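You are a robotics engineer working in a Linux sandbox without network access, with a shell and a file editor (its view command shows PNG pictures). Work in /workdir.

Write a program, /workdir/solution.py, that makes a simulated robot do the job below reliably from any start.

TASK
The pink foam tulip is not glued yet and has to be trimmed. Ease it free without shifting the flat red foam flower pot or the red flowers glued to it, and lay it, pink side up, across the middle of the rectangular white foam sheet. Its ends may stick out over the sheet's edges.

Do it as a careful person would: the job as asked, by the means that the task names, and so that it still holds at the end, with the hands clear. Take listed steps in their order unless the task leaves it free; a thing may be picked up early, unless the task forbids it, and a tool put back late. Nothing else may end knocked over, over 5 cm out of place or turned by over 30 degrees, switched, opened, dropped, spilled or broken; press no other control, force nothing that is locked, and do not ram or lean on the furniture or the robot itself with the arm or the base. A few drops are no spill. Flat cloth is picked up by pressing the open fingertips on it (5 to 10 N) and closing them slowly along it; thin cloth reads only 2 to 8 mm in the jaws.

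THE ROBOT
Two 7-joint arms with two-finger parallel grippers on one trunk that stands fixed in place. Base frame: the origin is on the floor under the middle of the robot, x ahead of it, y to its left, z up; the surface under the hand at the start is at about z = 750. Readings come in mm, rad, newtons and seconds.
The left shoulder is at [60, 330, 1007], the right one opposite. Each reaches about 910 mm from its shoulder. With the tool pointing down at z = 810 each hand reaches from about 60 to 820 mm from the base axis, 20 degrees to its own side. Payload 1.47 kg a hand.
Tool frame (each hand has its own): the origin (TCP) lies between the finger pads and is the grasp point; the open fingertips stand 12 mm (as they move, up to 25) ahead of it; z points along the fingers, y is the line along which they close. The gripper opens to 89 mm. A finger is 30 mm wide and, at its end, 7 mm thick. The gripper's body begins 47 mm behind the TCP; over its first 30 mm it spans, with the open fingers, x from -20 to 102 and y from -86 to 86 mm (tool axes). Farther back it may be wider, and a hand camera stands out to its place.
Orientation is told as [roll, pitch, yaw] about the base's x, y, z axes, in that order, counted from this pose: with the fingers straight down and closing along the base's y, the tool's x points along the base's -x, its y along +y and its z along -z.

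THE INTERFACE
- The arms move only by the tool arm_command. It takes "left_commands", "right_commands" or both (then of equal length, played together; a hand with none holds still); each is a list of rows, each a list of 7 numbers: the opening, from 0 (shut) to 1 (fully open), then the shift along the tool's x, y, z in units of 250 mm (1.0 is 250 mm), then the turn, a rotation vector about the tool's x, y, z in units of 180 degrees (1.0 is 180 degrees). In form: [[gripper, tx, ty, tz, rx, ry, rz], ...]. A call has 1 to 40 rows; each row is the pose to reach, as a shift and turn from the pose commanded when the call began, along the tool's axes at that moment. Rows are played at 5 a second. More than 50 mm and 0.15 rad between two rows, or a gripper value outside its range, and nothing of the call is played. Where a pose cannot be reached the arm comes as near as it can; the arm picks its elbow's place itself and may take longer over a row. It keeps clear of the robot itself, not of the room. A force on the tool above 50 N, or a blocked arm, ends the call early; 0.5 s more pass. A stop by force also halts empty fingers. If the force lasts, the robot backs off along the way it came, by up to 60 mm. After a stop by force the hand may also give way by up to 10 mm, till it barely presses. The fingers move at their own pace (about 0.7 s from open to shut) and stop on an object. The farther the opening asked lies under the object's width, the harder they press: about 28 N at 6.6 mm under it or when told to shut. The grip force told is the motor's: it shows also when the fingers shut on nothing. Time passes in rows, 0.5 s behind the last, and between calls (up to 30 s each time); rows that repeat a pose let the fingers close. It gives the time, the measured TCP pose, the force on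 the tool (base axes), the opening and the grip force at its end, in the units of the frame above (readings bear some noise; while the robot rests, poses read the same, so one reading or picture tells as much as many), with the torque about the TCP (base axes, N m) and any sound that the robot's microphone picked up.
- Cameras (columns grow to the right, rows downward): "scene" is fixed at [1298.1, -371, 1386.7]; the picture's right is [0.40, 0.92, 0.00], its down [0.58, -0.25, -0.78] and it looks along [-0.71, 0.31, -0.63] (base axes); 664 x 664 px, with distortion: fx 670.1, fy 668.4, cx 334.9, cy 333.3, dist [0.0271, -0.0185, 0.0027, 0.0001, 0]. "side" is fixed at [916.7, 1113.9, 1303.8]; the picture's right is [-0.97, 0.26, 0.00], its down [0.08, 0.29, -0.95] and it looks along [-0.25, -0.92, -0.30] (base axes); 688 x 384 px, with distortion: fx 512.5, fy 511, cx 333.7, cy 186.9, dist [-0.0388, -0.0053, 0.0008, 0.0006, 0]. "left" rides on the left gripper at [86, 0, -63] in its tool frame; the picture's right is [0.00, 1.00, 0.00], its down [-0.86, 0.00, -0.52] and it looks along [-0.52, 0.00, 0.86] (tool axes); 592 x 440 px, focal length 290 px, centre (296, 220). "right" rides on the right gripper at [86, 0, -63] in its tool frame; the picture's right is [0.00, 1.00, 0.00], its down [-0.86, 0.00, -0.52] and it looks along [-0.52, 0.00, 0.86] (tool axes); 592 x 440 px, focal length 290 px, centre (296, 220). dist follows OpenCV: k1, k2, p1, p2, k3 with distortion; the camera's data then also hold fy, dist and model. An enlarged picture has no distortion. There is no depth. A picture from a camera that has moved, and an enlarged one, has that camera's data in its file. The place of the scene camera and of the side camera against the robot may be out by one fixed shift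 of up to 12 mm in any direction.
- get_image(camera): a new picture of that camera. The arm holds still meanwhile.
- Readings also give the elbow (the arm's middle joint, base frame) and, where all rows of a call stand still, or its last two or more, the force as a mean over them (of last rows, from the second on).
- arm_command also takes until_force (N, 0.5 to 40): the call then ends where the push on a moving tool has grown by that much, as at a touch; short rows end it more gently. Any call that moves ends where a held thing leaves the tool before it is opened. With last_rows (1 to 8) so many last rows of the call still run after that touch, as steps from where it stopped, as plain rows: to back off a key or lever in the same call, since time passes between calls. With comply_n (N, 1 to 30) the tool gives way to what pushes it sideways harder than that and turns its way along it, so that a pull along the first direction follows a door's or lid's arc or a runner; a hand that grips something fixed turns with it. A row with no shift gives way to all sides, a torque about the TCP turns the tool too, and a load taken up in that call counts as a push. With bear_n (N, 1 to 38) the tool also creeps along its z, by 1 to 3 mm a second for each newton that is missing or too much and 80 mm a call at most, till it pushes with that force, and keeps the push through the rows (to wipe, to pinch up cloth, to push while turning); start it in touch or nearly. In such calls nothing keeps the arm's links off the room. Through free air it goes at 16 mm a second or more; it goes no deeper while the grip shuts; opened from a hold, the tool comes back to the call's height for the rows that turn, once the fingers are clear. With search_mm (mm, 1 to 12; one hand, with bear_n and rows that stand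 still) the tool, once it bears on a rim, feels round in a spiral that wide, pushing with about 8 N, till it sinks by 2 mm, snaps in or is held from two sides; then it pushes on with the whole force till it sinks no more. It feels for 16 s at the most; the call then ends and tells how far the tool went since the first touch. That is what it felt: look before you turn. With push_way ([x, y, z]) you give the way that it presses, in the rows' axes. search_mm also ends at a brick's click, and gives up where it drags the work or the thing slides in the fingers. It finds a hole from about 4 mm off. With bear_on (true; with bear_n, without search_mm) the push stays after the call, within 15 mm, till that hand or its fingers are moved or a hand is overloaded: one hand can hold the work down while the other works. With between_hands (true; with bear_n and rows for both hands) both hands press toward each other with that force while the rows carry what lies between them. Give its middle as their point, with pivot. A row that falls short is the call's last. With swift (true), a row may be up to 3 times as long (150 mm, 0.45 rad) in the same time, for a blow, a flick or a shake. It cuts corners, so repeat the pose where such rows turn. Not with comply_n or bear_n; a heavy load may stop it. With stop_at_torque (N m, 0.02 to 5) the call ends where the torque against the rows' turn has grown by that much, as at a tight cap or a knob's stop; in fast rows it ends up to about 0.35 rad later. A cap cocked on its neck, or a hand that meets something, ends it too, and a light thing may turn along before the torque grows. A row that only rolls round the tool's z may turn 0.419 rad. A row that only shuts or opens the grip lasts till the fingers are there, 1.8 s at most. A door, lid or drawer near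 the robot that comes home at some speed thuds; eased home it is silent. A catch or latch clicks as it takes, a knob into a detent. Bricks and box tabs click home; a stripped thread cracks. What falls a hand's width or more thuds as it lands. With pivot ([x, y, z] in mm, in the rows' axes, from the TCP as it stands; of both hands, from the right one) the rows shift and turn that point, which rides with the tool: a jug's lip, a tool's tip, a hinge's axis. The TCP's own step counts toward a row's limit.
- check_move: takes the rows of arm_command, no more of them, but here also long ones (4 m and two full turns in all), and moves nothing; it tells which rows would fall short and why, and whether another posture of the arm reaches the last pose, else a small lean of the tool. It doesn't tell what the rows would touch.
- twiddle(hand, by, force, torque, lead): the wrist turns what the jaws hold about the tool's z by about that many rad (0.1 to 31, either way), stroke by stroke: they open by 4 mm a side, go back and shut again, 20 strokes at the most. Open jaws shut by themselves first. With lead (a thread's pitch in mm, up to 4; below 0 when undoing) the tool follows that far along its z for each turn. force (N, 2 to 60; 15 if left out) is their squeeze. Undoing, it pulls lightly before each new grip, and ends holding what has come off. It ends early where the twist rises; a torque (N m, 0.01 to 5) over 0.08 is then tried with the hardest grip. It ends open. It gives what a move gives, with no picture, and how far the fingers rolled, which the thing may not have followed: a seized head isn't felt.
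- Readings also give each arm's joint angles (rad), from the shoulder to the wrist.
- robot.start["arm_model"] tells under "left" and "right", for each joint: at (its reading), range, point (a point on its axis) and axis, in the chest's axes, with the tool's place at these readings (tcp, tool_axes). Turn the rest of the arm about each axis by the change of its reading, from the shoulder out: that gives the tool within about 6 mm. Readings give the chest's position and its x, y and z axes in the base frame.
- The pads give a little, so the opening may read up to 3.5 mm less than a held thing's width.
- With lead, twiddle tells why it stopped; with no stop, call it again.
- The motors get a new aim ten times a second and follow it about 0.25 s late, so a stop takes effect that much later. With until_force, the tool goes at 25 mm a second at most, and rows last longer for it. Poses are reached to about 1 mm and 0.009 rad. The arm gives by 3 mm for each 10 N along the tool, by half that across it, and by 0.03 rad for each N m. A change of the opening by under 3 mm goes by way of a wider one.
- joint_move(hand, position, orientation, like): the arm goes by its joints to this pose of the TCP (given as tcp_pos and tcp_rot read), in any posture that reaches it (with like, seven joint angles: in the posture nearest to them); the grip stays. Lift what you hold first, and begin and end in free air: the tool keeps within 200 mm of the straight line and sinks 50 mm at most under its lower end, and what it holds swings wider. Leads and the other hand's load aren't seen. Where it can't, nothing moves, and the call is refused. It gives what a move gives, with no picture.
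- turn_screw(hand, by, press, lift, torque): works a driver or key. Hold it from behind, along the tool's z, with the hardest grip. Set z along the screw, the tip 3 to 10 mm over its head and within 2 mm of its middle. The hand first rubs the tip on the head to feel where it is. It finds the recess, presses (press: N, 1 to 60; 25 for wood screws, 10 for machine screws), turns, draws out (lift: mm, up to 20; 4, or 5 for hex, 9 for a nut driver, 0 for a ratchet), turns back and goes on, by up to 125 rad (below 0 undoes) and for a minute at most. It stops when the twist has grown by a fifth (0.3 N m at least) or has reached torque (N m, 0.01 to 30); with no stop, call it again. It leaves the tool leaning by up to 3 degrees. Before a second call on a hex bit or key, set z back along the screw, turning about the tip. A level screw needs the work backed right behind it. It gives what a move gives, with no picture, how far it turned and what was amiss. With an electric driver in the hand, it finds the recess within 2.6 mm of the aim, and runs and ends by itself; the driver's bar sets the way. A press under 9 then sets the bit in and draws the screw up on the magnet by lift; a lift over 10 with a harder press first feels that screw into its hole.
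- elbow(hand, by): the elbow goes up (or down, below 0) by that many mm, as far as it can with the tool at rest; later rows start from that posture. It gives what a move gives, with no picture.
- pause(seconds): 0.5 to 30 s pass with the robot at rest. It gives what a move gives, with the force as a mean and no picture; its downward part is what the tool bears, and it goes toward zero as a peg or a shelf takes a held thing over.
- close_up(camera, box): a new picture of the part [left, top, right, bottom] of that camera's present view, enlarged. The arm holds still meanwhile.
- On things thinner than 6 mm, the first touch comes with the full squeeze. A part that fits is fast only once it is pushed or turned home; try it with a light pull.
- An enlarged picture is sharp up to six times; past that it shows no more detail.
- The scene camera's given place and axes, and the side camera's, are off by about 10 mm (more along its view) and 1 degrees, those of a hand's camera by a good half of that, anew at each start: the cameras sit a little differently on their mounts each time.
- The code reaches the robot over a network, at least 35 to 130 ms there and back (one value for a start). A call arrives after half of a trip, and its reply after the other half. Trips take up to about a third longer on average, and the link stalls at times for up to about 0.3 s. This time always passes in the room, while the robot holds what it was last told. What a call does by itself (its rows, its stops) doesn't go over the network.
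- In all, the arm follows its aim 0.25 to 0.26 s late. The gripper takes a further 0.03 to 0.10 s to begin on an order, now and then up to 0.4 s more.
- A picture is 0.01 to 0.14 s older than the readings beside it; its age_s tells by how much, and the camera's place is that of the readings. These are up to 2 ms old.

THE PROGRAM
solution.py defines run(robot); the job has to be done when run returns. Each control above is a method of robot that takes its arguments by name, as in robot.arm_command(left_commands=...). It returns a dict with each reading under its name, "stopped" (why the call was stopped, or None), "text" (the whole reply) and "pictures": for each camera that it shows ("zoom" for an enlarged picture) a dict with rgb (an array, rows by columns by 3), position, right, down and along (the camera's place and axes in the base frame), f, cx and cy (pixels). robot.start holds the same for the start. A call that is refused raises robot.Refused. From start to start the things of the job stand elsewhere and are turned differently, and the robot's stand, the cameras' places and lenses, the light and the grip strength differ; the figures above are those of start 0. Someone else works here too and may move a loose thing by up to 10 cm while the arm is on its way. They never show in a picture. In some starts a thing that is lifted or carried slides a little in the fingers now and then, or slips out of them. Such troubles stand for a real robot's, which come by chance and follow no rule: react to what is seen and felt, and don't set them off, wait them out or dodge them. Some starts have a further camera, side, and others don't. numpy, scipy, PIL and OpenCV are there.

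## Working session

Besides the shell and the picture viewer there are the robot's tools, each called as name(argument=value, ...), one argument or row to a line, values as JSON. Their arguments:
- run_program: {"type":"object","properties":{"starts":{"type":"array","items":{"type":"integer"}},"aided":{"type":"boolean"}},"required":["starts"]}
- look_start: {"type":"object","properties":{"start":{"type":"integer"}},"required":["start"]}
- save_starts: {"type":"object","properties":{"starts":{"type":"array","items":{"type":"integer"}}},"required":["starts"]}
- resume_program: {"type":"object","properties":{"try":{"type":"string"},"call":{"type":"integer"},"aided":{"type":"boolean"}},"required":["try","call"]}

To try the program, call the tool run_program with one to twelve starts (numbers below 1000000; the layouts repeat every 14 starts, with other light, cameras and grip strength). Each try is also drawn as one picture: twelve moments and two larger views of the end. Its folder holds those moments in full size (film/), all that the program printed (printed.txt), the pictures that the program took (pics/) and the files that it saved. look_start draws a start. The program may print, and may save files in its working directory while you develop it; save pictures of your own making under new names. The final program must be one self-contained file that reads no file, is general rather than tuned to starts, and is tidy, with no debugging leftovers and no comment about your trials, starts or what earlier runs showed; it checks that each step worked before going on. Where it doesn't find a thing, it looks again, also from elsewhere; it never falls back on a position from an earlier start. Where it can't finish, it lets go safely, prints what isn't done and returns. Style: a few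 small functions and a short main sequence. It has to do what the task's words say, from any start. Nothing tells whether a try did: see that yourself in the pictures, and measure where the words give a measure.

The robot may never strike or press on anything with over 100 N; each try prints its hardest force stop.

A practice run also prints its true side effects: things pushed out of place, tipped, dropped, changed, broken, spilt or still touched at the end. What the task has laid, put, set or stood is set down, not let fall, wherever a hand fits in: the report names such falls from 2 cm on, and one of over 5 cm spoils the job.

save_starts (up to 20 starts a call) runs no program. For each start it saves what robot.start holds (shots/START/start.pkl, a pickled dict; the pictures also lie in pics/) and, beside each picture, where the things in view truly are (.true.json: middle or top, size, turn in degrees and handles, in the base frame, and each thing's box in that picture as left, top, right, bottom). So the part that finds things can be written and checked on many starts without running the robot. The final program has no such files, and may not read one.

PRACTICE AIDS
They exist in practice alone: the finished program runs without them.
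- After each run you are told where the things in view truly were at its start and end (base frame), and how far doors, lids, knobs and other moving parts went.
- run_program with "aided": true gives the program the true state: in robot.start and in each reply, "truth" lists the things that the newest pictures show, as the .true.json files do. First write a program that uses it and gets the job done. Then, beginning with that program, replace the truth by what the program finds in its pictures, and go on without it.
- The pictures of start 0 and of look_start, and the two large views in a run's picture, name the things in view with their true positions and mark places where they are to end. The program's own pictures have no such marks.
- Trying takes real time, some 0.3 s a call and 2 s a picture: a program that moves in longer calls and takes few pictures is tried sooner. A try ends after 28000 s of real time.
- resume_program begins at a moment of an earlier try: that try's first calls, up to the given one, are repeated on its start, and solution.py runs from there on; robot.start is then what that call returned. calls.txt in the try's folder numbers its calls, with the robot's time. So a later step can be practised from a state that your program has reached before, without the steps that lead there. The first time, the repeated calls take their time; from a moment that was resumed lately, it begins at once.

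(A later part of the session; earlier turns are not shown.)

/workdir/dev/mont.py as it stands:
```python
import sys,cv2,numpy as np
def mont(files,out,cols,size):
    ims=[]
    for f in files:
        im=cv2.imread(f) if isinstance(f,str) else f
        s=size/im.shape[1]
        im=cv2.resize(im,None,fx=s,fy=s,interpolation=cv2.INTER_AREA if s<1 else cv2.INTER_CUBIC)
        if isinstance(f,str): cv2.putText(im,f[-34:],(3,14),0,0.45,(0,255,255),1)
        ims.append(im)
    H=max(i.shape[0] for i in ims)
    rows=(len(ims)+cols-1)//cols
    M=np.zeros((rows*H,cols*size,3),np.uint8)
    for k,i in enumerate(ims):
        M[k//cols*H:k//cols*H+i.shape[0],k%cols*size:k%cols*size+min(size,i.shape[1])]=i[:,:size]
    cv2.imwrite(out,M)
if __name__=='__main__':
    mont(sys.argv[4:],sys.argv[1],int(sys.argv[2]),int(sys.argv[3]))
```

run_program(
  starts=[222,223,5010,5011,73001,73002,73003,400204,400205,400206,910007,910008],
)

```text
start 222: the program ran to its end; ended at 126 s after 107 calls; force stops 0; side effects: none; picture: runs/026_start222/film.png
truly, at the start (base frame, mm): foam tulip middle [821.0, -95.0, 807.0], turned 90.0 degrees; small foam sheet middle [372.0, 4.0, 756.0], turned -167.0 degrees; foam flower pot middle [1011.0, -133.0, 801.0], turned 90.0 degrees; foam flower middle [811.0, -223.0, 791.0], turned 90.0 degrees; foam flower middle [809.0, -145.0, 791.0], turned 90.0 degrees; foam offcut middle [678.0, 133.0, 789.0], turned 3.0 degrees; foam offcut middle [679.0, 251.0, 819.0], turned 96.0 degrees; foam offcut middle [722.0, 129.0, 823.0], turned 94.0 degrees; foam flower middle [806.0, -67.0, 791.0], turned 90.0 degrees; foam offcut middle [704.0, 229.0, 810.0], turned 144.0 degrees; foam offcut middle [731.0, 122.0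, 806.0], turned 67.0 degrees
truly, at the end (base frame, mm): foam tulip middle [370.0, -1.0, 769.0], turned -160.0 degrees; small foam sheet middle [372.0, 4.0, 756.0], turned -167.0 degrees; foam flower pot middle [1011.0, -134.0, 801.0], turned 90.0 degrees; foam offcut middle [679.0, 251.0, 819.0], turned 96.0 degrees; foam offcut middle [678.0, 133.0, 789.0], turned 3.0 degrees; scrap tub middle [390.0, -760.0, 785.0], turned 90.0 degrees; foam offcut middle [722.0, 129.0, 823.0], turned 94.0 degrees; foam offcut middle [704.0, 229.0, 810.0], turned 144.0 degrees; foam offcut middle [731.0, 122.0, 806.0], turned 67.0 degrees; foam offcut middle [692.0, 317.0, 786.0], turned 65.0 degrees; wooden box lid middle [700.0, -526.0, 819.0], turned to -0.0 degrees (shut 0.0, open 100.0)
truly, parts that move: wooden box lid turns from 0 (shut) to 100 (open) degrees: -0 at the start, -0 to -0 on the way, -0 at the end
Done: the tulip lies pink side up, 3 mm from the sheet's middle.

start 223: the program ran to its end; ended at 129 s after 108 calls; force stops 0; side effects: none; picture: runs/026_start223/film.png
truly, at the start (base frame, mm): foam tulip middle [771.0, -95.0, 807.0], turned 90.0 degrees; small foam sheet middle [347.0, 242.0, 756.0], turned 84.0 degrees; foam flower pot middle [961.0, -133.0, 801.0], turned 90.0 degrees; foam offcut middle [629.0, 251.0, 819.0], turned 96.0 degrees; foam offcut middle [654.0, 229.0, 810.0], turned 144.0 degrees; foam offcut middle [628.0, 133.0, 789.0], turned 3.0 degrees; foam offcut middle [672.0, 129.0, 823.0], turned 94.0 degrees; foam flower middle [759.0, -145.0, 791.0], turned 90.0 degrees; foam offcut middle [642.0, 317.0, 786.0], turned 65.0 degrees; foam flower middle [761.0, -223.0, 791.0], turned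 90.0 degrees; foam flower middle [756.0, -67.0, 791.0], turned 90.0 degrees; foam offcut middle [681.0, 122.0, 806.0], turned 67.0 degrees; foam offcut middle [728.0, 257.0, 828.0], turned 121.0 degrees; foam bar middle [681.0, 328.0, 795.0], turned 29.0 degrees; foam scrap middle [689.0, 307.0, 793.0], turned 102.0 degrees; foam offcut middle [730.0, 238.0, 806.0], turned 101.0 degrees
truly, at the end (base frame, mm): foam tulip middle [343.0, 237.0, 769.0], turned -180.0 degrees; small foam sheet middle [347.0, 242.0, 756.0], turned 84.0 degrees; foam flower pot middle [961.0, -133.0, 801.0], turned 90.0 degrees; foam offcut middle [629.0, 251.0, 819.0], turned 96.0 degrees; foam offcut middle [642.0, 317.0, 786.0], turned 65.0 degrees; scrap tub middle [340.0, -760.0, 785.0], turned 90.0 degrees; foam sheet offcut middle [624.0, 482.0, 766.0], turned 102.0 degrees; wooden box lid middle [650.0, -526.0, 819.0], turned to -0.0 degrees (shut 0.0, open 100.0); foam offcut middle [654.0, 229.0, 810.0], turned 144.0 degrees; pot of red poster paint middle [300.0, 710.0, 771.0], turned 90.0 degrees; foam bar middle [681.0, 328.0, 795.0], turned 29.0 degrees; foam scrap middle [689.0, 307.0, 793.0], turned 102.0 degrees; unpainted foam flower head middle [469.0, 711.0, 759.0], turned 104.0 degrees; wooden box middle [650.0, -526.0, 781.0], turned 85.0 degrees; foam offcut middle [628.0, 133.0, 789.0], turned 3.0 degrees; foam offcut middle [728.0, 257.0, 828.0], turned 121.0 degrees
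truly, parts that move: wooden box lid turns from 0 (shut) to 100 (open) degrees: -0 at the start, -0 to -0 on the way, -0 at the end
Done: the tulip lies pink side up, 5 mm from the sheet's middle.

start 5010: the program ran to its end; ended at 122 s after 107 calls; force stops 0; side effects: none; picture: runs/026_start5010/film.png
truly, at the start (base frame, mm): foam tulip middle [821.0, -95.0, 807.0], turned 90.0 degrees; small foam sheet middle [372.0, 4.0, 756.0], turned -167.0 degrees; foam flower pot middle [1011.0, -133.0, 801.0], turned 90.0 degrees; foam offcut middle [678.0, 133.0, 789.0], turned 3.0 degrees; foam offcut middle [679.0, 251.0, 819.0], turned 96.0 degrees; foam offcut middle [722.0, 129.0, 823.0], turned 94.0 degrees; foam offcut middle [731.0, 122.0, 806.0], turned 67.0 degrees; foam offcut middle [704.0, 229.0, 810.0], turned 144.0 degrees; foam offcut middle [692.0, 317.0, 786.0], turned 65.0 degrees; foam offcut middle [778.0, 257.0, 828.0], turned 121.0 degrees; foam flower middle [835.0, -16.0, 791.0], turned 90.0 degrees; foam flower middle [806.0, -67.0, 791.0], turned 90.0 degrees; foam offcut middle [780.0, 238.0, 806.0], turned 101.0 degrees; foam bar middle [731.0, 328.0, 795.0], turned 29.0 degrees; foam leaf middle [797.0, 67.0, 785.0], turned 126.0 degrees; foam flower middle [809.0, -145.0, 791.0], turned 90.0 degrees
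truly, at the end (base frame, mm): foam tulip middle [380.0, -5.0, 769.0], turned -159.0 degrees; small foam sheet middle [372.0, 4.0, 756.0], turned -167.0 degrees; foam flower pot middle [1011.0, -133.0, 801.0], turned 90.0 degrees; foam offcut middle [679.0, 251.0, 819.0], turned 96.0 degrees; foam offcut middle [678.0, 133.0, 789.0], turned 3.0 degrees; foam offcut middle [722.0, 129.0, 823.0], turned 94.0 degrees; scrap tub middle [390.0, -760.0, 785.0], turned 90.0 degrees; foam offcut middle [704.0, 229.0, 810.0], turned 144.0 degrees; foam offcut middle [731.0, 122.0, 806.0], turned 67.0 degrees; foam offcut middle [692.0, 317.0, 786.0], turned 65.0 degrees; wooden box lid middle [700.0, -526.0, 819.0], turned to -0.0 degrees (shut 0.0, open 100.0)
truly, parts that move: wooden box lid turns from 0 (shut) to 100 (open) degrees: -0 at the start, -0 to -0 on the way, -0 at the end
Done: the tulip lies pink side up, 13 mm from the sheet's middle.

start 5011: the program ran to its end; ended at 125 s after 107 calls; force stops 0; side effects: none; picture: runs/026_start5011/film.png
truly, at the start (base frame, mm): foam tulip middle [771.0, -95.0, 807.0], turned 90.0 degrees; small foam sheet middle [347.0, 242.0, 756.0], turned 84.0 degrees; foam flower pot middle [961.0, -133.0, 801.0], turned 90.0 degrees; foam offcut middle [629.0, 251.0, 819.0], turned 96.0 degrees; foam offcut middle [654.0, 229.0, 810.0], turned 144.0 degrees; foam offcut middle [628.0, 133.0, 789.0], turned 3.0 degrees; foam offcut middle [672.0, 129.0, 823.0], turned 94.0 degrees; foam offcut middle [642.0, 317.0, 786.0], turned 65.0 degrees; foam offcut middle [681.0, 122.0, 806.0], turned 67.0 degrees; foam offcut middle [728.0, 257.0, 828.0], turned 121.0 degrees; foam bar middle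 [681.0, 328.0, 795.0], turned 29.0 degrees; foam scrap middle [689.0, 307.0, 793.0], turned 102.0 degrees; foam flower middle [759.0, -145.0, 791.0], turned 90.0 degrees; foam offcut middle [730.0, 238.0, 806.0], turned 101.0 degrees; foam flower middle [756.0, -67.0, 791.0], turned 90.0 degrees; foam offcut middle [742.0, 248.0, 790.0], turned 55.0 degrees
truly, at the end (base frame, mm): foam tulip middle [348.0, 242.0, 769.0], turned 179.0 degrees; small foam sheet middle [347.0, 242.0, 756.0], turned 84.0 degrees; foam flower pot middle [961.0, -133.0, 801.0], turned 90.0 degrees; foam offcut middle [629.0, 251.0, 819.0], turned 96.0 degrees; foam offcut middle [642.0, 317.0, 786.0], turned 65.0 degrees; foam sheet offcut middle [624.0, 482.0, 766.0], turned 102.0 degrees; scrap tub middle [340.0, -760.0, 785.0], turned 90.0 degrees; foam offcut middle [654.0, 229.0, 810.0], turned 144.0 degrees; foam bar middle [681.0, 328.0, 795.0], turned 29.0 degrees; wooden box lid middle [650.0, -526.0, 819.0], turned to -0.0 degrees (shut 0.0, open 100.0); foam scrap middle [689.0, 307.0, 793.0], turned 102.0 degrees; unpainted foam flower head middle [469.0, 711.0, 759.0], turned 104.0 degrees; wooden box middle [650.0, -526.0, 781.0], turned 85.0 degrees; foam offcut middle [628.0, 133.0, 789.0], turned 3.0 degrees; foam offcut middle [728.0, 257.0, 828.0], turned 121.0 degrees
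truly, parts that move: wooden box lid turns from 0 (shut) to 100 (open) degrees: -0 at the start, -0 to -0 on the way, -0 at the end
Done: the tulip lies pink side up, 6 mm from the sheet's middle.

start 73001: the program ran to its end; ended at 124 s after 107 calls; force stops 0; side effects: none; picture: runs/026_start73001/film.png
truly, at the start (base frame, mm): foam tulip middle [771.0, -95.0, 807.0], turned 90.0 degrees; small foam sheet middle [364.0, 189.0, 756.0], turned 1.0 degrees; foam flower pot middle [961.0, -133.0, 801.0], turned 90.0 degrees; foam offcut middle [629.0, 251.0, 819.0], turned 96.0 degrees; foam offcut middle [628.0, 133.0, 789.0], turned 3.0 degrees; foam offcut middle [672.0, 129.0, 823.0], turned 94.0 degrees; foam offcut middle [654.0, 229.0, 810.0], turned 144.0 degrees; foam flower middle [759.0, -145.0, 791.0], turned 90.0 degrees; foam flower middle [761.0, -223.0, 791.0], turned 90.0 degrees; foam offcut middle [681.0, 122.0, 806.0], turned 67.0 degrees; foam flower middle [756.0, -67.0, 791.0], turned 90.0 degrees; foam offcut middle [642.0, 317.0, 786.0], turned 65.0 degrees; foam offcut middle [728.0, 257.0, 828.0], turned 121.0 degrees; foam bar middle [681.0, 328.0, 795.0], turned 29.0 degrees; foam scrap middle [689.0, 307.0, 793.0], turned 102.0 degrees; foam offcut middle [730.0, 238.0, 806.0], turned 101.0 degrees
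truly, at the end (base frame, mm): foam tulip middle [366.0, 177.0, 769.0], turned -172.0 degrees; small foam sheet middle [364.0, 189.0, 756.0], turned 1.0 degrees; foam flower pot middle [961.0, -133.0, 801.0], turned 90.0 degrees; foam offcut middle [629.0, 251.0, 819.0], turned 96.0 degrees; foam offcut middle [642.0, 317.0, 786.0], turned 65.0 degrees; foam offcut middle [654.0, 229.0, 810.0], turned 144.0 degrees; foam bar middle [681.0, 328.0, 795.0], turned 29.0 degrees; scrap tub middle [340.0, -760.0, 785.0], turned 90.0 degrees; foam scrap middle [689.0, 307.0, 793.0], turned 102.0 degrees; foam offcut middle [628.0, 133.0, 789.0], turned 3.0 degrees; foam sheet offcut middle [624.0, 482.0, 766.0], turned 102.0 degrees; wooden box lid middle [650.0, -526.0, 819.0], turned to -0.0 degrees (shut 0.0, open 100.0); foam offcut middle [672.0, 129.0, 823.0], turned 94.0 degrees; foam offcut middle [728.0, 257.0, 828.0], turned 121.0 degrees; foam offcut middle [681.0, 122.0, 806.0], turned 67.0 degrees; wooden box middle [650.0, -526.0, 781.0], turned 85.0 degrees
truly, parts that move: wooden box lid turns from 0 (shut) to 100 (open) degrees: -0 at the start, -0 to -0 on the way, -0 at the end
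Done: the tulip lies pink side up, 7 mm from the sheet's middle.

start 73002: the program ran to its end; ended at 162 s after 143 calls; force stops 0; side effects: none; picture: runs/026_start73002/film.png
truly, at the start (base frame, mm): foam tulip middle [771.0, -45.0, 807.0], turned 90.0 degrees; small foam sheet middle [375.0, -47.0, 757.0], turned -57.0 degrees; foam flower pot middle [961.0, -83.0, 801.0], turned 90.0 degrees; foam offcut middle [628.0, 183.0, 789.0], turned 3.0 degrees; foam offcut middle [672.0, 179.0, 823.0], turned 94.0 degrees; foam offcut middle [629.0, 301.0, 819.0], turned 96.0 degrees; foam flower middle [761.0, -173.0, 791.0], turned 90.0 degrees; foam offcut middle [681.0, 172.0, 806.0], turned 67.0 degrees; foam flower middle [759.0, -95.0, 791.0], turned 90.0 degrees; wooden box lid middle [650.0, -476.0, 819.0], turned to -0.0 degrees (shut 0.0, open 100.0); foam offcut middle [654.0, 279.0, 810.0], turned 144.0 degrees; foam flower middle [805.0, -213.0, 791.0], turned 90.0 degrees; wooden box middle [650.0, -476.0, 781.0], turned 85.0 degrees
truly, at the end (base frame, mm): foam tulip middle [383.0, -52.0, 770.0], turned -148.0 degrees; small foam sheet middle [375.0, -47.0, 757.0], turned -57.0 degrees; foam flower pot middle [961.0, -83.0, 801.0], turned 90.0 degrees; foam offcut middle [628.0, 183.0, 789.0], turned 3.0 degrees; foam offcut middle [672.0, 179.0, 823.0], turned 94.0 degrees; scrap tub middle [340.0, -710.0, 785.0], turned 90.0 degrees; foam offcut middle [681.0, 172.0, 806.0], turned 67.0 degrees; foam offcut middle [629.0, 301.0, 819.0], turned 96.0 degrees; foam offcut middle [654.0, 279.0, 810.0], turned 144.0 degrees; foam flower middle [756.0, -17.0, 791.0], turned 90.0 degrees; wooden box lid middle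 [650.0, -476.0, 819.0], turned to -0.0 degrees (shut 0.0, open 100.0); foam flower middle [785.0, 34.0, 791.0], turned 90.0 degrees; foam flower middle [759.0, -95.0, 791.0], turned 90.0 degrees; foam leaf middle [747.0, 117.0, 785.0], turned 126.0 degrees; foam offcut middle [642.0, 367.0, 786.0], turned 65.0 degrees; wooden box middle [650.0, -476.0, 781.0], turned 85.0 degrees
truly, parts that move: wooden box lid turns from 0 (shut) to 100 (open) degrees: -0 at the start, -0 to -0 on the way, -0 at the end
Setback: the tulip slipped out of the fingers.
Done: the tulip lies pink side up, 13 mm from the sheet's middle.

start 73003: the program ran to its end; ended at 121 s after 103 calls; force stops 0; side effects: none; picture: runs/026_start73003/film.png
truly, at the start (base frame, mm): foam tulip middle [771.0, -145.0, 807.0], turned 90.0 degrees; small foam sheet middle [398.0, -21.0, 757.0], turned -42.0 degrees; foam flower pot middle [961.0, -183.0, 801.0], turned 90.0 degrees; foam offcut middle [629.0, 201.0, 819.0], turned 96.0 degrees; foam offcut middle [628.0, 83.0, 789.0], turned 3.0 degrees; foam offcut middle [654.0, 179.0, 810.0], turned 144.0 degrees; foam offcut middle [672.0, 79.0, 823.0], turned 94.0 degrees; foam offcut middle [681.0, 72.0, 806.0], turned 67.0 degrees; foam offcut middle [642.0, 267.0, 786.0], turned 65.0 degrees; foam offcut middle [728.0, 207.0, 828.0], turned 121.0 degrees; foam bar middle [681.0, 278.0, 795.0], turned 29.0 degrees; foam scrap middle [689.0, 257.0, 793.0], turned 102.0 degrees; foam offcut middle [730.0, 188.0, 806.0], turned 101.0 degrees; foam offcut middle [742.0, 198.0, 790.0], turned 55.0 degrees; foam leaf middle [756.0, 110.0, 786.0], turned 177.0 degrees; foam leaf middle [747.0, 17.0, 785.0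], turned 126.0 degrees
truly, at the end (base frame, mm): foam tulip middle [389.0, -18.0, 770.0], turned 161.0 degrees; small foam sheet middle [398.0, -21.0, 757.0], turned -42.0 degrees; foam flower pot middle [961.0, -184.0, 801.0], turned 90.0 degrees; foam offcut middle [629.0, 201.0, 819.0], turned 96.0 degrees; foam offcut middle [628.0, 83.0, 789.0], turned 3.0 degrees; foam offcut middle [654.0, 179.0, 810.0], turned 144.0 degrees; foam offcut middle [672.0, 79.0, 823.0], turned 94.0 degrees; foam offcut middle [681.0, 72.0, 806.0], turned 67.0 degrees; foam offcut middle [642.0, 267.0, 786.0], turned 65.0 degrees; foam offcut middle [728.0, 207.0, 828.0], turned 121.0 degrees; foam bar middle [681.0, 278.0, 795.0], turned 29.0 degrees; foam scrap middle [689.0, 257.0, 793.0], turned 102.0 degrees; foam offcut middle [730.0, 188.0, 806.0], turned 101.0 degrees; wooden box lid middle [650.0, -576.0, 819.0], turned to -0.0 degrees (shut 0.0, open 100.0); scrap tub middle [340.0, -810.0, 785.0], turned 90.0 degrees; foam offcut middle [742.0, 198.0, 790.0], turned 55.0 degrees
truly, parts that move: wooden box lid turns from 0 (shut) to 100 (open) degrees: -0 at the start, -0 to -0 on the way, -0 at the end
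Done: the tulip lies pink side up, 16 mm from the sheet's middle.

start 400204: the program ran to its end; ended at 119 s after 107 calls; force stops 0; side effects: none; picture: runs/026_start400204/film.png
truly, at the start (base frame, mm): foam tulip middle [771.0, -45.0, 807.0], turned 90.0 degrees; small foam sheet middle [407.0, -2.0, 757.0], turned -79.0 degrees; foam flower pot middle [961.0, -83.0, 801.0], turned 90.0 degrees; foam offcut middle [629.0, 301.0, 819.0], turned 96.0 degrees; foam offcut middle [628.0, 183.0, 789.0], turned 3.0 degrees; foam offcut middle [672.0, 179.0, 823.0], turned 94.0 degrees; foam offcut middle [654.0, 279.0, 810.0], turned 144.0 degrees; foam offcut middle [681.0, 172.0, 806.0], turned 67.0 degrees; foam offcut middle [728.0, 307.0, 828.0], turned 121.0 degrees; foam offcut middle [642.0, 367.0, 786.0], turned 65.0 degrees; foam offcut middle [730.0, 288.0, 806.0], turned 101.0 degrees; foam scrap middle [689.0, 357.0, 793.0], turned 102.0 degrees; foam bar middle [681.0, 378.0, 795.0], turned 29.0 degrees; foam offcut middle [742.0, 298.0, 790.0], turned 55.0 degrees; foam leaf middle [756.0, 210.0, 786.0], turned 177.0 degrees; foam leaf middle [747.0, 117.0, 785.0], turned 126.0 degrees
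truly, at the end (base frame, mm): foam tulip middle [406.0, -14.0, 770.0], turned -163.0 degrees; small foam sheet middle [407.0, -2.0, 757.0], turned -79.0 degrees; foam flower pot middle [961.0, -83.0, 801.0], turned 90.0 degrees; foam offcut middle [628.0, 183.0, 789.0], turned 3.0 degrees; foam offcut middle [672.0, 179.0, 823.0], turned 94.0 degrees; foam offcut middle [629.0, 301.0, 819.0], turned 96.0 degrees; foam offcut middle [681.0, 172.0, 806.0], turned 67.0 degrees; foam offcut middle [654.0, 279.0, 810.0], turned 144.0 degrees; scrap tub middle [340.0, -710.0, 785.0], turned 90.0 degrees; foam offcut middle [642.0, 367.0, 786.0], turned 65.0 degrees; foam flower middle [756.0, -17.0, 791.0], turned 90.0 degrees; foam flower middle [785.0, 34.0, 791.0], turned 90.0 degrees; foam offcut middle [728.0, 307.0, 828.0], turned 121.0 degrees; wooden box lid middle [650.0, -476.0, 819.0], turned to -0.0 degrees (shut 0.0, open 100.0); foam leaf middle [747.0, 117.0, 785.0], turned 126.0 degrees; foam offcut middle [730.0, 288.0, 806.0], turned 101.0 degrees
truly, parts that move: wooden box lid turns from 0 (shut) to 100 (open) degrees: -0 at the start, -0 to -0 on the way, -0 at the end
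Done: the tulip lies pink side up, 13 mm from the sheet's middle.

start 400205: the program ran to its end; ended at 115 s after 106 calls; force stops 0; side effects: none; picture: runs/026_start400205/film.png
truly, at the start (base frame, mm): foam tulip middle [771.0, -95.0, 807.0], turned 90.0 degrees; small foam sheet middle [348.0, 36.0, 756.0], turned 136.0 degrees; foam flower pot middle [961.0, -133.0, 801.0], turned 90.0 degrees; foam flower middle [761.0, -223.0, 791.0], turned 90.0 degrees; wooden box lid middle [650.0, -526.0, 819.0], turned to -0.0 degrees (shut 0.0, open 100.0); foam flower middle [805.0, -263.0, 791.0], turned 90.0 degrees; foam flower middle [759.0, -145.0, 791.0], turned 90.0 degrees; wooden box middle [650.0, -526.0, 781.0], turned 85.0 degrees; foam flower middle [756.0, -67.0, 791.0], turned 90.0 degrees; foam offcut middle [628.0, 133.0, 789.0], turned 3.0 degrees; foam offcut middle [629.0, 251.0, 819.0], turned 96.0 degrees; foam offcut middle [672.0, 129.0, 823.0], turned 94.0 degrees; foam offcut middle [654.0, 229.0, 810.0], turned 144.0 degrees; foam offcut middle [681.0, 122.0, 806.0], turned 67.0 degrees; foam flower middle [785.0, -16.0, 791.0], turned 90.0 degrees; foam offcut middle [642.0, 317.0, 786.0], turned 65.0 degrees
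truly, at the end (base frame, mm): foam tulip middle [344.0, 26.0, 769.0], turned 160.0 degrees; small foam sheet middle [348.0, 36.0, 756.0], turned 136.0 degrees; foam flower pot middle [961.0, -134.0, 801.0], turned 90.0 degrees; foam offcut middle [629.0, 251.0, 819.0], turned 96.0 degrees; foam offcut middle [628.0, 133.0, 789.0], turned 3.0 degrees; foam offcut middle [654.0, 229.0, 810.0], turned 144.0 degrees; foam offcut middle [672.0, 129.0, 823.0], turned 94.0 degrees; scrap tub middle [340.0, -760.0, 785.0], turned 90.0 degrees; foam offcut middle [681.0, 122.0, 806.0], turned 67.0 degrees; foam offcut middle [642.0, 317.0, 786.0], turned 65.0 degrees; wooden box lid middle [650.0, -526.0, 819.0], turned to -0.0 degrees (shut 0.0, open 100.0); foam bar middle [681.0, 328.0, 795.0], turned 29.0 degrees; foam scrap middle [689.0, 307.0, 793.0], turned 102.0 degrees; foam offcut middle [728.0, 257.0, 828.0], turned 121.0 degrees; wooden box middle [650.0, -526.0, 781.0], turned 85.0 degrees; foam offcut middle [730.0, 238.0, 806.0], turned 101.0 degrees
truly, parts that move: wooden box lid turns from 0 (shut) to 100 (open) degrees: -0 at the start, -0 to -0 on the way, -0 at the end
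Done: the tulip lies pink side up, 13 mm from the sheet's middle.

start 400206: the program ran to its end; ended at 244 s after 187 calls; force stops 0; side effects: none; picture: runs/026_start400206/film.png
truly, at the start (base frame, mm): foam tulip middle [771.0, -145.0, 807.0], turned 90.0 degrees; small foam sheet middle [329.0, 223.0, 756.0], turned 171.0 degrees; foam flower pot middle [961.0, -183.0, 801.0], turned 90.0 degrees; foam offcut middle [629.0, 201.0, 819.0], turned 96.0 degrees; foam offcut middle [642.0, 267.0, 786.0], turned 65.0 degrees; foam bar middle [681.0, 278.0, 795.0], turned 29.0 degrees; foam scrap middle [689.0, 257.0, 793.0], turned 102.0 degrees; foam offcut middle [654.0, 179.0, 810.0], turned 144.0 degrees; foam offcut middle [728.0, 207.0, 828.0], turned 121.0 degrees; foam sheet offcut middle [624.0, 432.0, 766.0], turned 102.0 degrees; foam offcut middle [730.0, 188.0, 806.0], turned 101.0 degrees; foam offcut middle [742.0, 198.0, 790.0], turned 55.0 degrees; hot glue stick middle [794.0, 282.0, 785.0], turned 121.0 degrees; foam offcut middle [672.0, 79.0, 823.0], turned 94.0 degrees; foam offcut middle [628.0, 83.0, 789.0], turned 3.0 degrees; foam sheet offcut middle [688.0, 493.0, 758.0], turned 50.0 degrees
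truly, at the end (base frame, mm): foam tulip middle [328.0, 220.0, 769.0], turned 177.0 degrees; small foam sheet middle [329.0, 223.0, 756.0], turned 171.0 degrees; foam flower pot middle [961.0, -183.0, 801.0], turned 90.0 degrees; pot of red poster paint middle [300.0, 660.0, 771.0], turned 90.0 degrees; foam sheet offcut middle [624.0, 432.0, 766.0], turned 102.0 degrees; foam offcut middle [629.0, 201.0, 819.0], turned 96.0 degrees; foam offcut middle [642.0, 267.0, 786.0], turned 65.0 degrees; wooden box lid middle [650.0, -576.0, 819.0], turned to -0.0 degrees (shut 0.0, open 100.0); unpainted foam flower head middle [469.0, 661.0, 759.0], turned 104.0 degrees; scrap tub middle [340.0, -810.0, 785.0], turned 90.0 degrees; foam bar middle [681.0, 278.0, 795.0], turned 29.0 degrees; foam offcut middle [654.0, 179.0, 810.0], turned 144.0 degrees; wooden box middle [650.0, -576.0, 781.0], turned 85.0 degrees
truly, parts that move: wooden box lid turns from 0 (shut) to 100 (open) degrees: -0 at the start, -0 to -0 on the way, -0 at the end
Setback: the tulip slipped out of the fingers.
Setback: the tulip slipped out of the fingers.
Done: the tulip lies pink side up, 1 mm from the sheet's middle.

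start 910007: the program ran to its end; ended at 110 s after 102 calls; force stops 0; side effects: none; picture: runs/026_start910007/film.png
truly, at the start (base frame, mm): foam tulip middle [771.0, -145.0, 807.0], turned 90.0 degrees; small foam sheet middle [398.0, -21.0, 757.0], turned -42.0 degrees; foam flower pot middle [961.0, -183.0, 801.0], turned 90.0 degrees; foam offcut middle [629.0, 201.0, 819.0], turned 96.0 degrees; foam flower middle [761.0, -273.0, 791.0], turned 90.0 degrees; foam flower middle [759.0, -195.0, 791.0], turned 90.0 degrees; foam offcut middle [628.0, 83.0, 789.0], turned 3.0 degrees; foam offcut middle [672.0, 79.0, 823.0], turned 94.0 degrees; foam offcut middle [654.0, 179.0, 810.0], turned 144.0 degrees; foam flower middle [756.0, -117.0, 791.0], turned 90.0 degrees; foam offcut middle [681.0, 72.0, 806.0], turned 67.0 degrees; wooden box lid middle [650.0, -576.0, 819.0], turned to -0.0 degrees (shut 0.0, open 100.0); foam flower middle [805.0, -313.0, 791.0], turned 90.0 degrees; foam offcut middle [642.0, 267.0, 786.0], turned 65.0 degrees; foam offcut middle [728.0, 207.0, 828.0], turned 121.0 degrees; wooden box middle [650.0, -576.0, 781.0], turned 85.0 degrees
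truly, at the end (base frame, mm): foam tulip middle [397.0, -19.0, 770.0], turned 160.0 degrees; small foam sheet middle [398.0, -21.0, 757.0], turned -42.0 degrees; foam flower pot middle [961.0, -183.0, 801.0], turned 90.0 degrees; foam offcut middle [629.0, 201.0, 819.0], turned 96.0 degrees; foam offcut middle [628.0, 83.0, 789.0], turned 3.0 degrees; foam offcut middle [654.0, 179.0, 810.0], turned 144.0 degrees; foam offcut middle [672.0, 79.0, 823.0], turned 94.0 degrees; foam offcut middle [681.0, 72.0, 806.0], turned 67.0 degrees; foam offcut middle [642.0, 267.0, 786.0], turned 65.0 degrees; foam offcut middle [728.0, 207.0, 828.0], turned 121.0 degrees; foam bar middle [681.0, 278.0, 795.0], turned 29.0 degrees; foam scrap middle [689.0, 257.0, 793.0], turned 102.0 degrees; foam offcut middle [730.0, 188.0, 806.0], turned 101.0 degrees; wooden box lid middle [650.0, -576.0, 819.0], turned to -0.0 degrees (shut 0.0, open 100.0); foam offcut middle [742.0, 198.0, 790.0], turned 55.0 degrees; scrap tub middle [340.0, -810.0, 785.0], turned 90.0 degrees
truly, parts that move: wooden box lid turns from 0 (shut) to 100 (open) degrees: -0 at the start, -0 to -0 on the way, -0 at the end
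Done: the tulip lies pink side up, 9 mm from the sheet's middle.

start 910008: the program ran to its end; ended at 120 s after 108 calls; force stops 0; side effects: none; picture: runs/026_start910008/film.png
truly, at the start (base frame, mm): foam tulip middle [771.0, -95.0, 807.0], turned 90.0 degrees; small foam sheet middle [361.0, -66.0, 756.0], turned -5.0 degrees; foam flower pot middle [961.0, -133.0, 801.0], turned 90.0 degrees; foam flower middle [761.0, -223.0, 791.0], turned 90.0 degrees; foam flower middle [759.0, -145.0, 791.0], turned 90.0 degrees; foam offcut middle [628.0, 133.0, 789.0], turned 3.0 degrees; wooden box lid middle [650.0, -526.0, 819.0], turned to -0.0 degrees (shut 0.0, open 100.0); foam offcut middle [672.0, 129.0, 823.0], turned 94.0 degrees; foam flower middle [805.0, -263.0, 791.0], turned 90.0 degrees; foam offcut middle [629.0, 251.0, 819.0], turned 96.0 degrees; foam offcut middle [681.0, 122.0, 806.0], turned 67.0 degrees; foam flower middle [756.0, -67.0, 791.0], turned 90.0 degrees; wooden box middle [650.0, -526.0, 781.0], turned 85.0 degrees; foam offcut middle [654.0, 229.0, 810.0], turned 144.0 degrees; foam flower middle [785.0, -16.0, 791.0], turned 90.0 degrees
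truly, at the end (base frame, mm): foam tulip middle [359.0, -67.0, 769.0], turned -180.0 degrees; small foam sheet middle [362.0, -66.0, 756.0], turned -5.0 degrees; foam flower pot middle [961.0, -134.0, 801.0], turned 90.0 degrees; foam offcut middle [628.0, 133.0, 789.0], turned 3.0 degrees; foam offcut middle [672.0, 129.0, 823.0], turned 94.0 degrees; foam offcut middle [629.0, 251.0, 819.0], turned 96.0 degrees; foam offcut middle [681.0, 122.0, 806.0], turned 67.0 degrees; scrap tub middle [340.0, -760.0, 785.0], turned 90.0 degrees; foam offcut middle [654.0, 229.0, 810.0], turned 144.0 degrees; wooden box lid middle [650.0, -526.0, 819.0], turned to -0.0 degrees (shut 0.0, open 100.0); foam offcut middle [642.0, 317.0, 786.0], turned 65.0 degrees; foam flower middle [757.0, -67.0, 791.0], turned 90.0 degrees; wooden box middle [650.0, -526.0, 781.0], turned 85.0 degrees; foam flower middle [785.0, -16.0, 791.0], turned 90.0 degrees; foam offcut middle [728.0, 257.0, 828.0], turned 121.0 degrees
truly, parts that move: wooden box lid turns from 0 (shut) to 100 (open) degrees: -0 at the start, -0 to -0 on the way, -0 at the end
Done: the tulip lies pink side up, 7 mm from the sheet's middle.
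```

```bash
cd /workdir && md5sum solution.py && python dev/mont.py dev/ends026.png 4 320 $(for d in runs/026_start*; do ls $d/pics/*_left.png | tail -1; done); grep -c slipped runs/02[56]_start*/printed.txt | grep -v ':0'
```

```text
daf81d0b20d54566e517ba9b691e93b3  solution.py
runs/025_start212/printed.txt:2
runs/025_start218/printed.txt:3
runs/025_start219/printed.txt:1
runs/026_start400206/printed.txt:2
runs/026_start73002/printed.txt:1
```

View /workdir/dev/ends026.png

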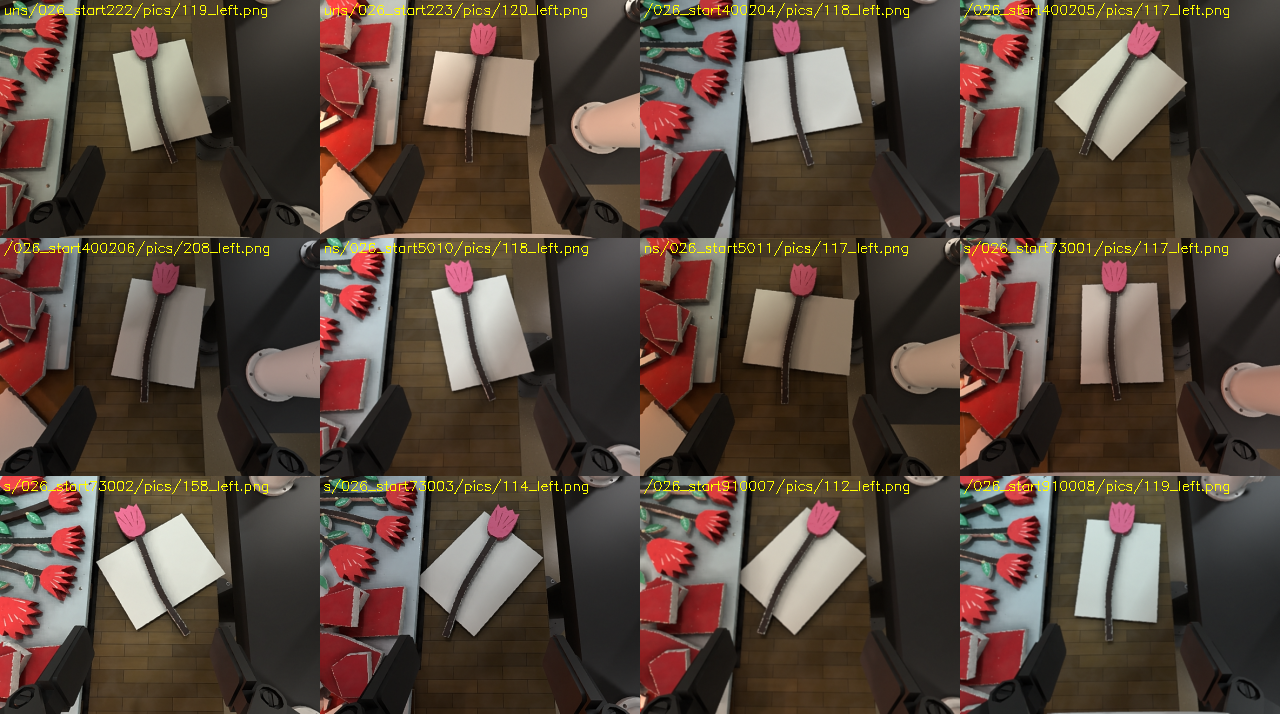

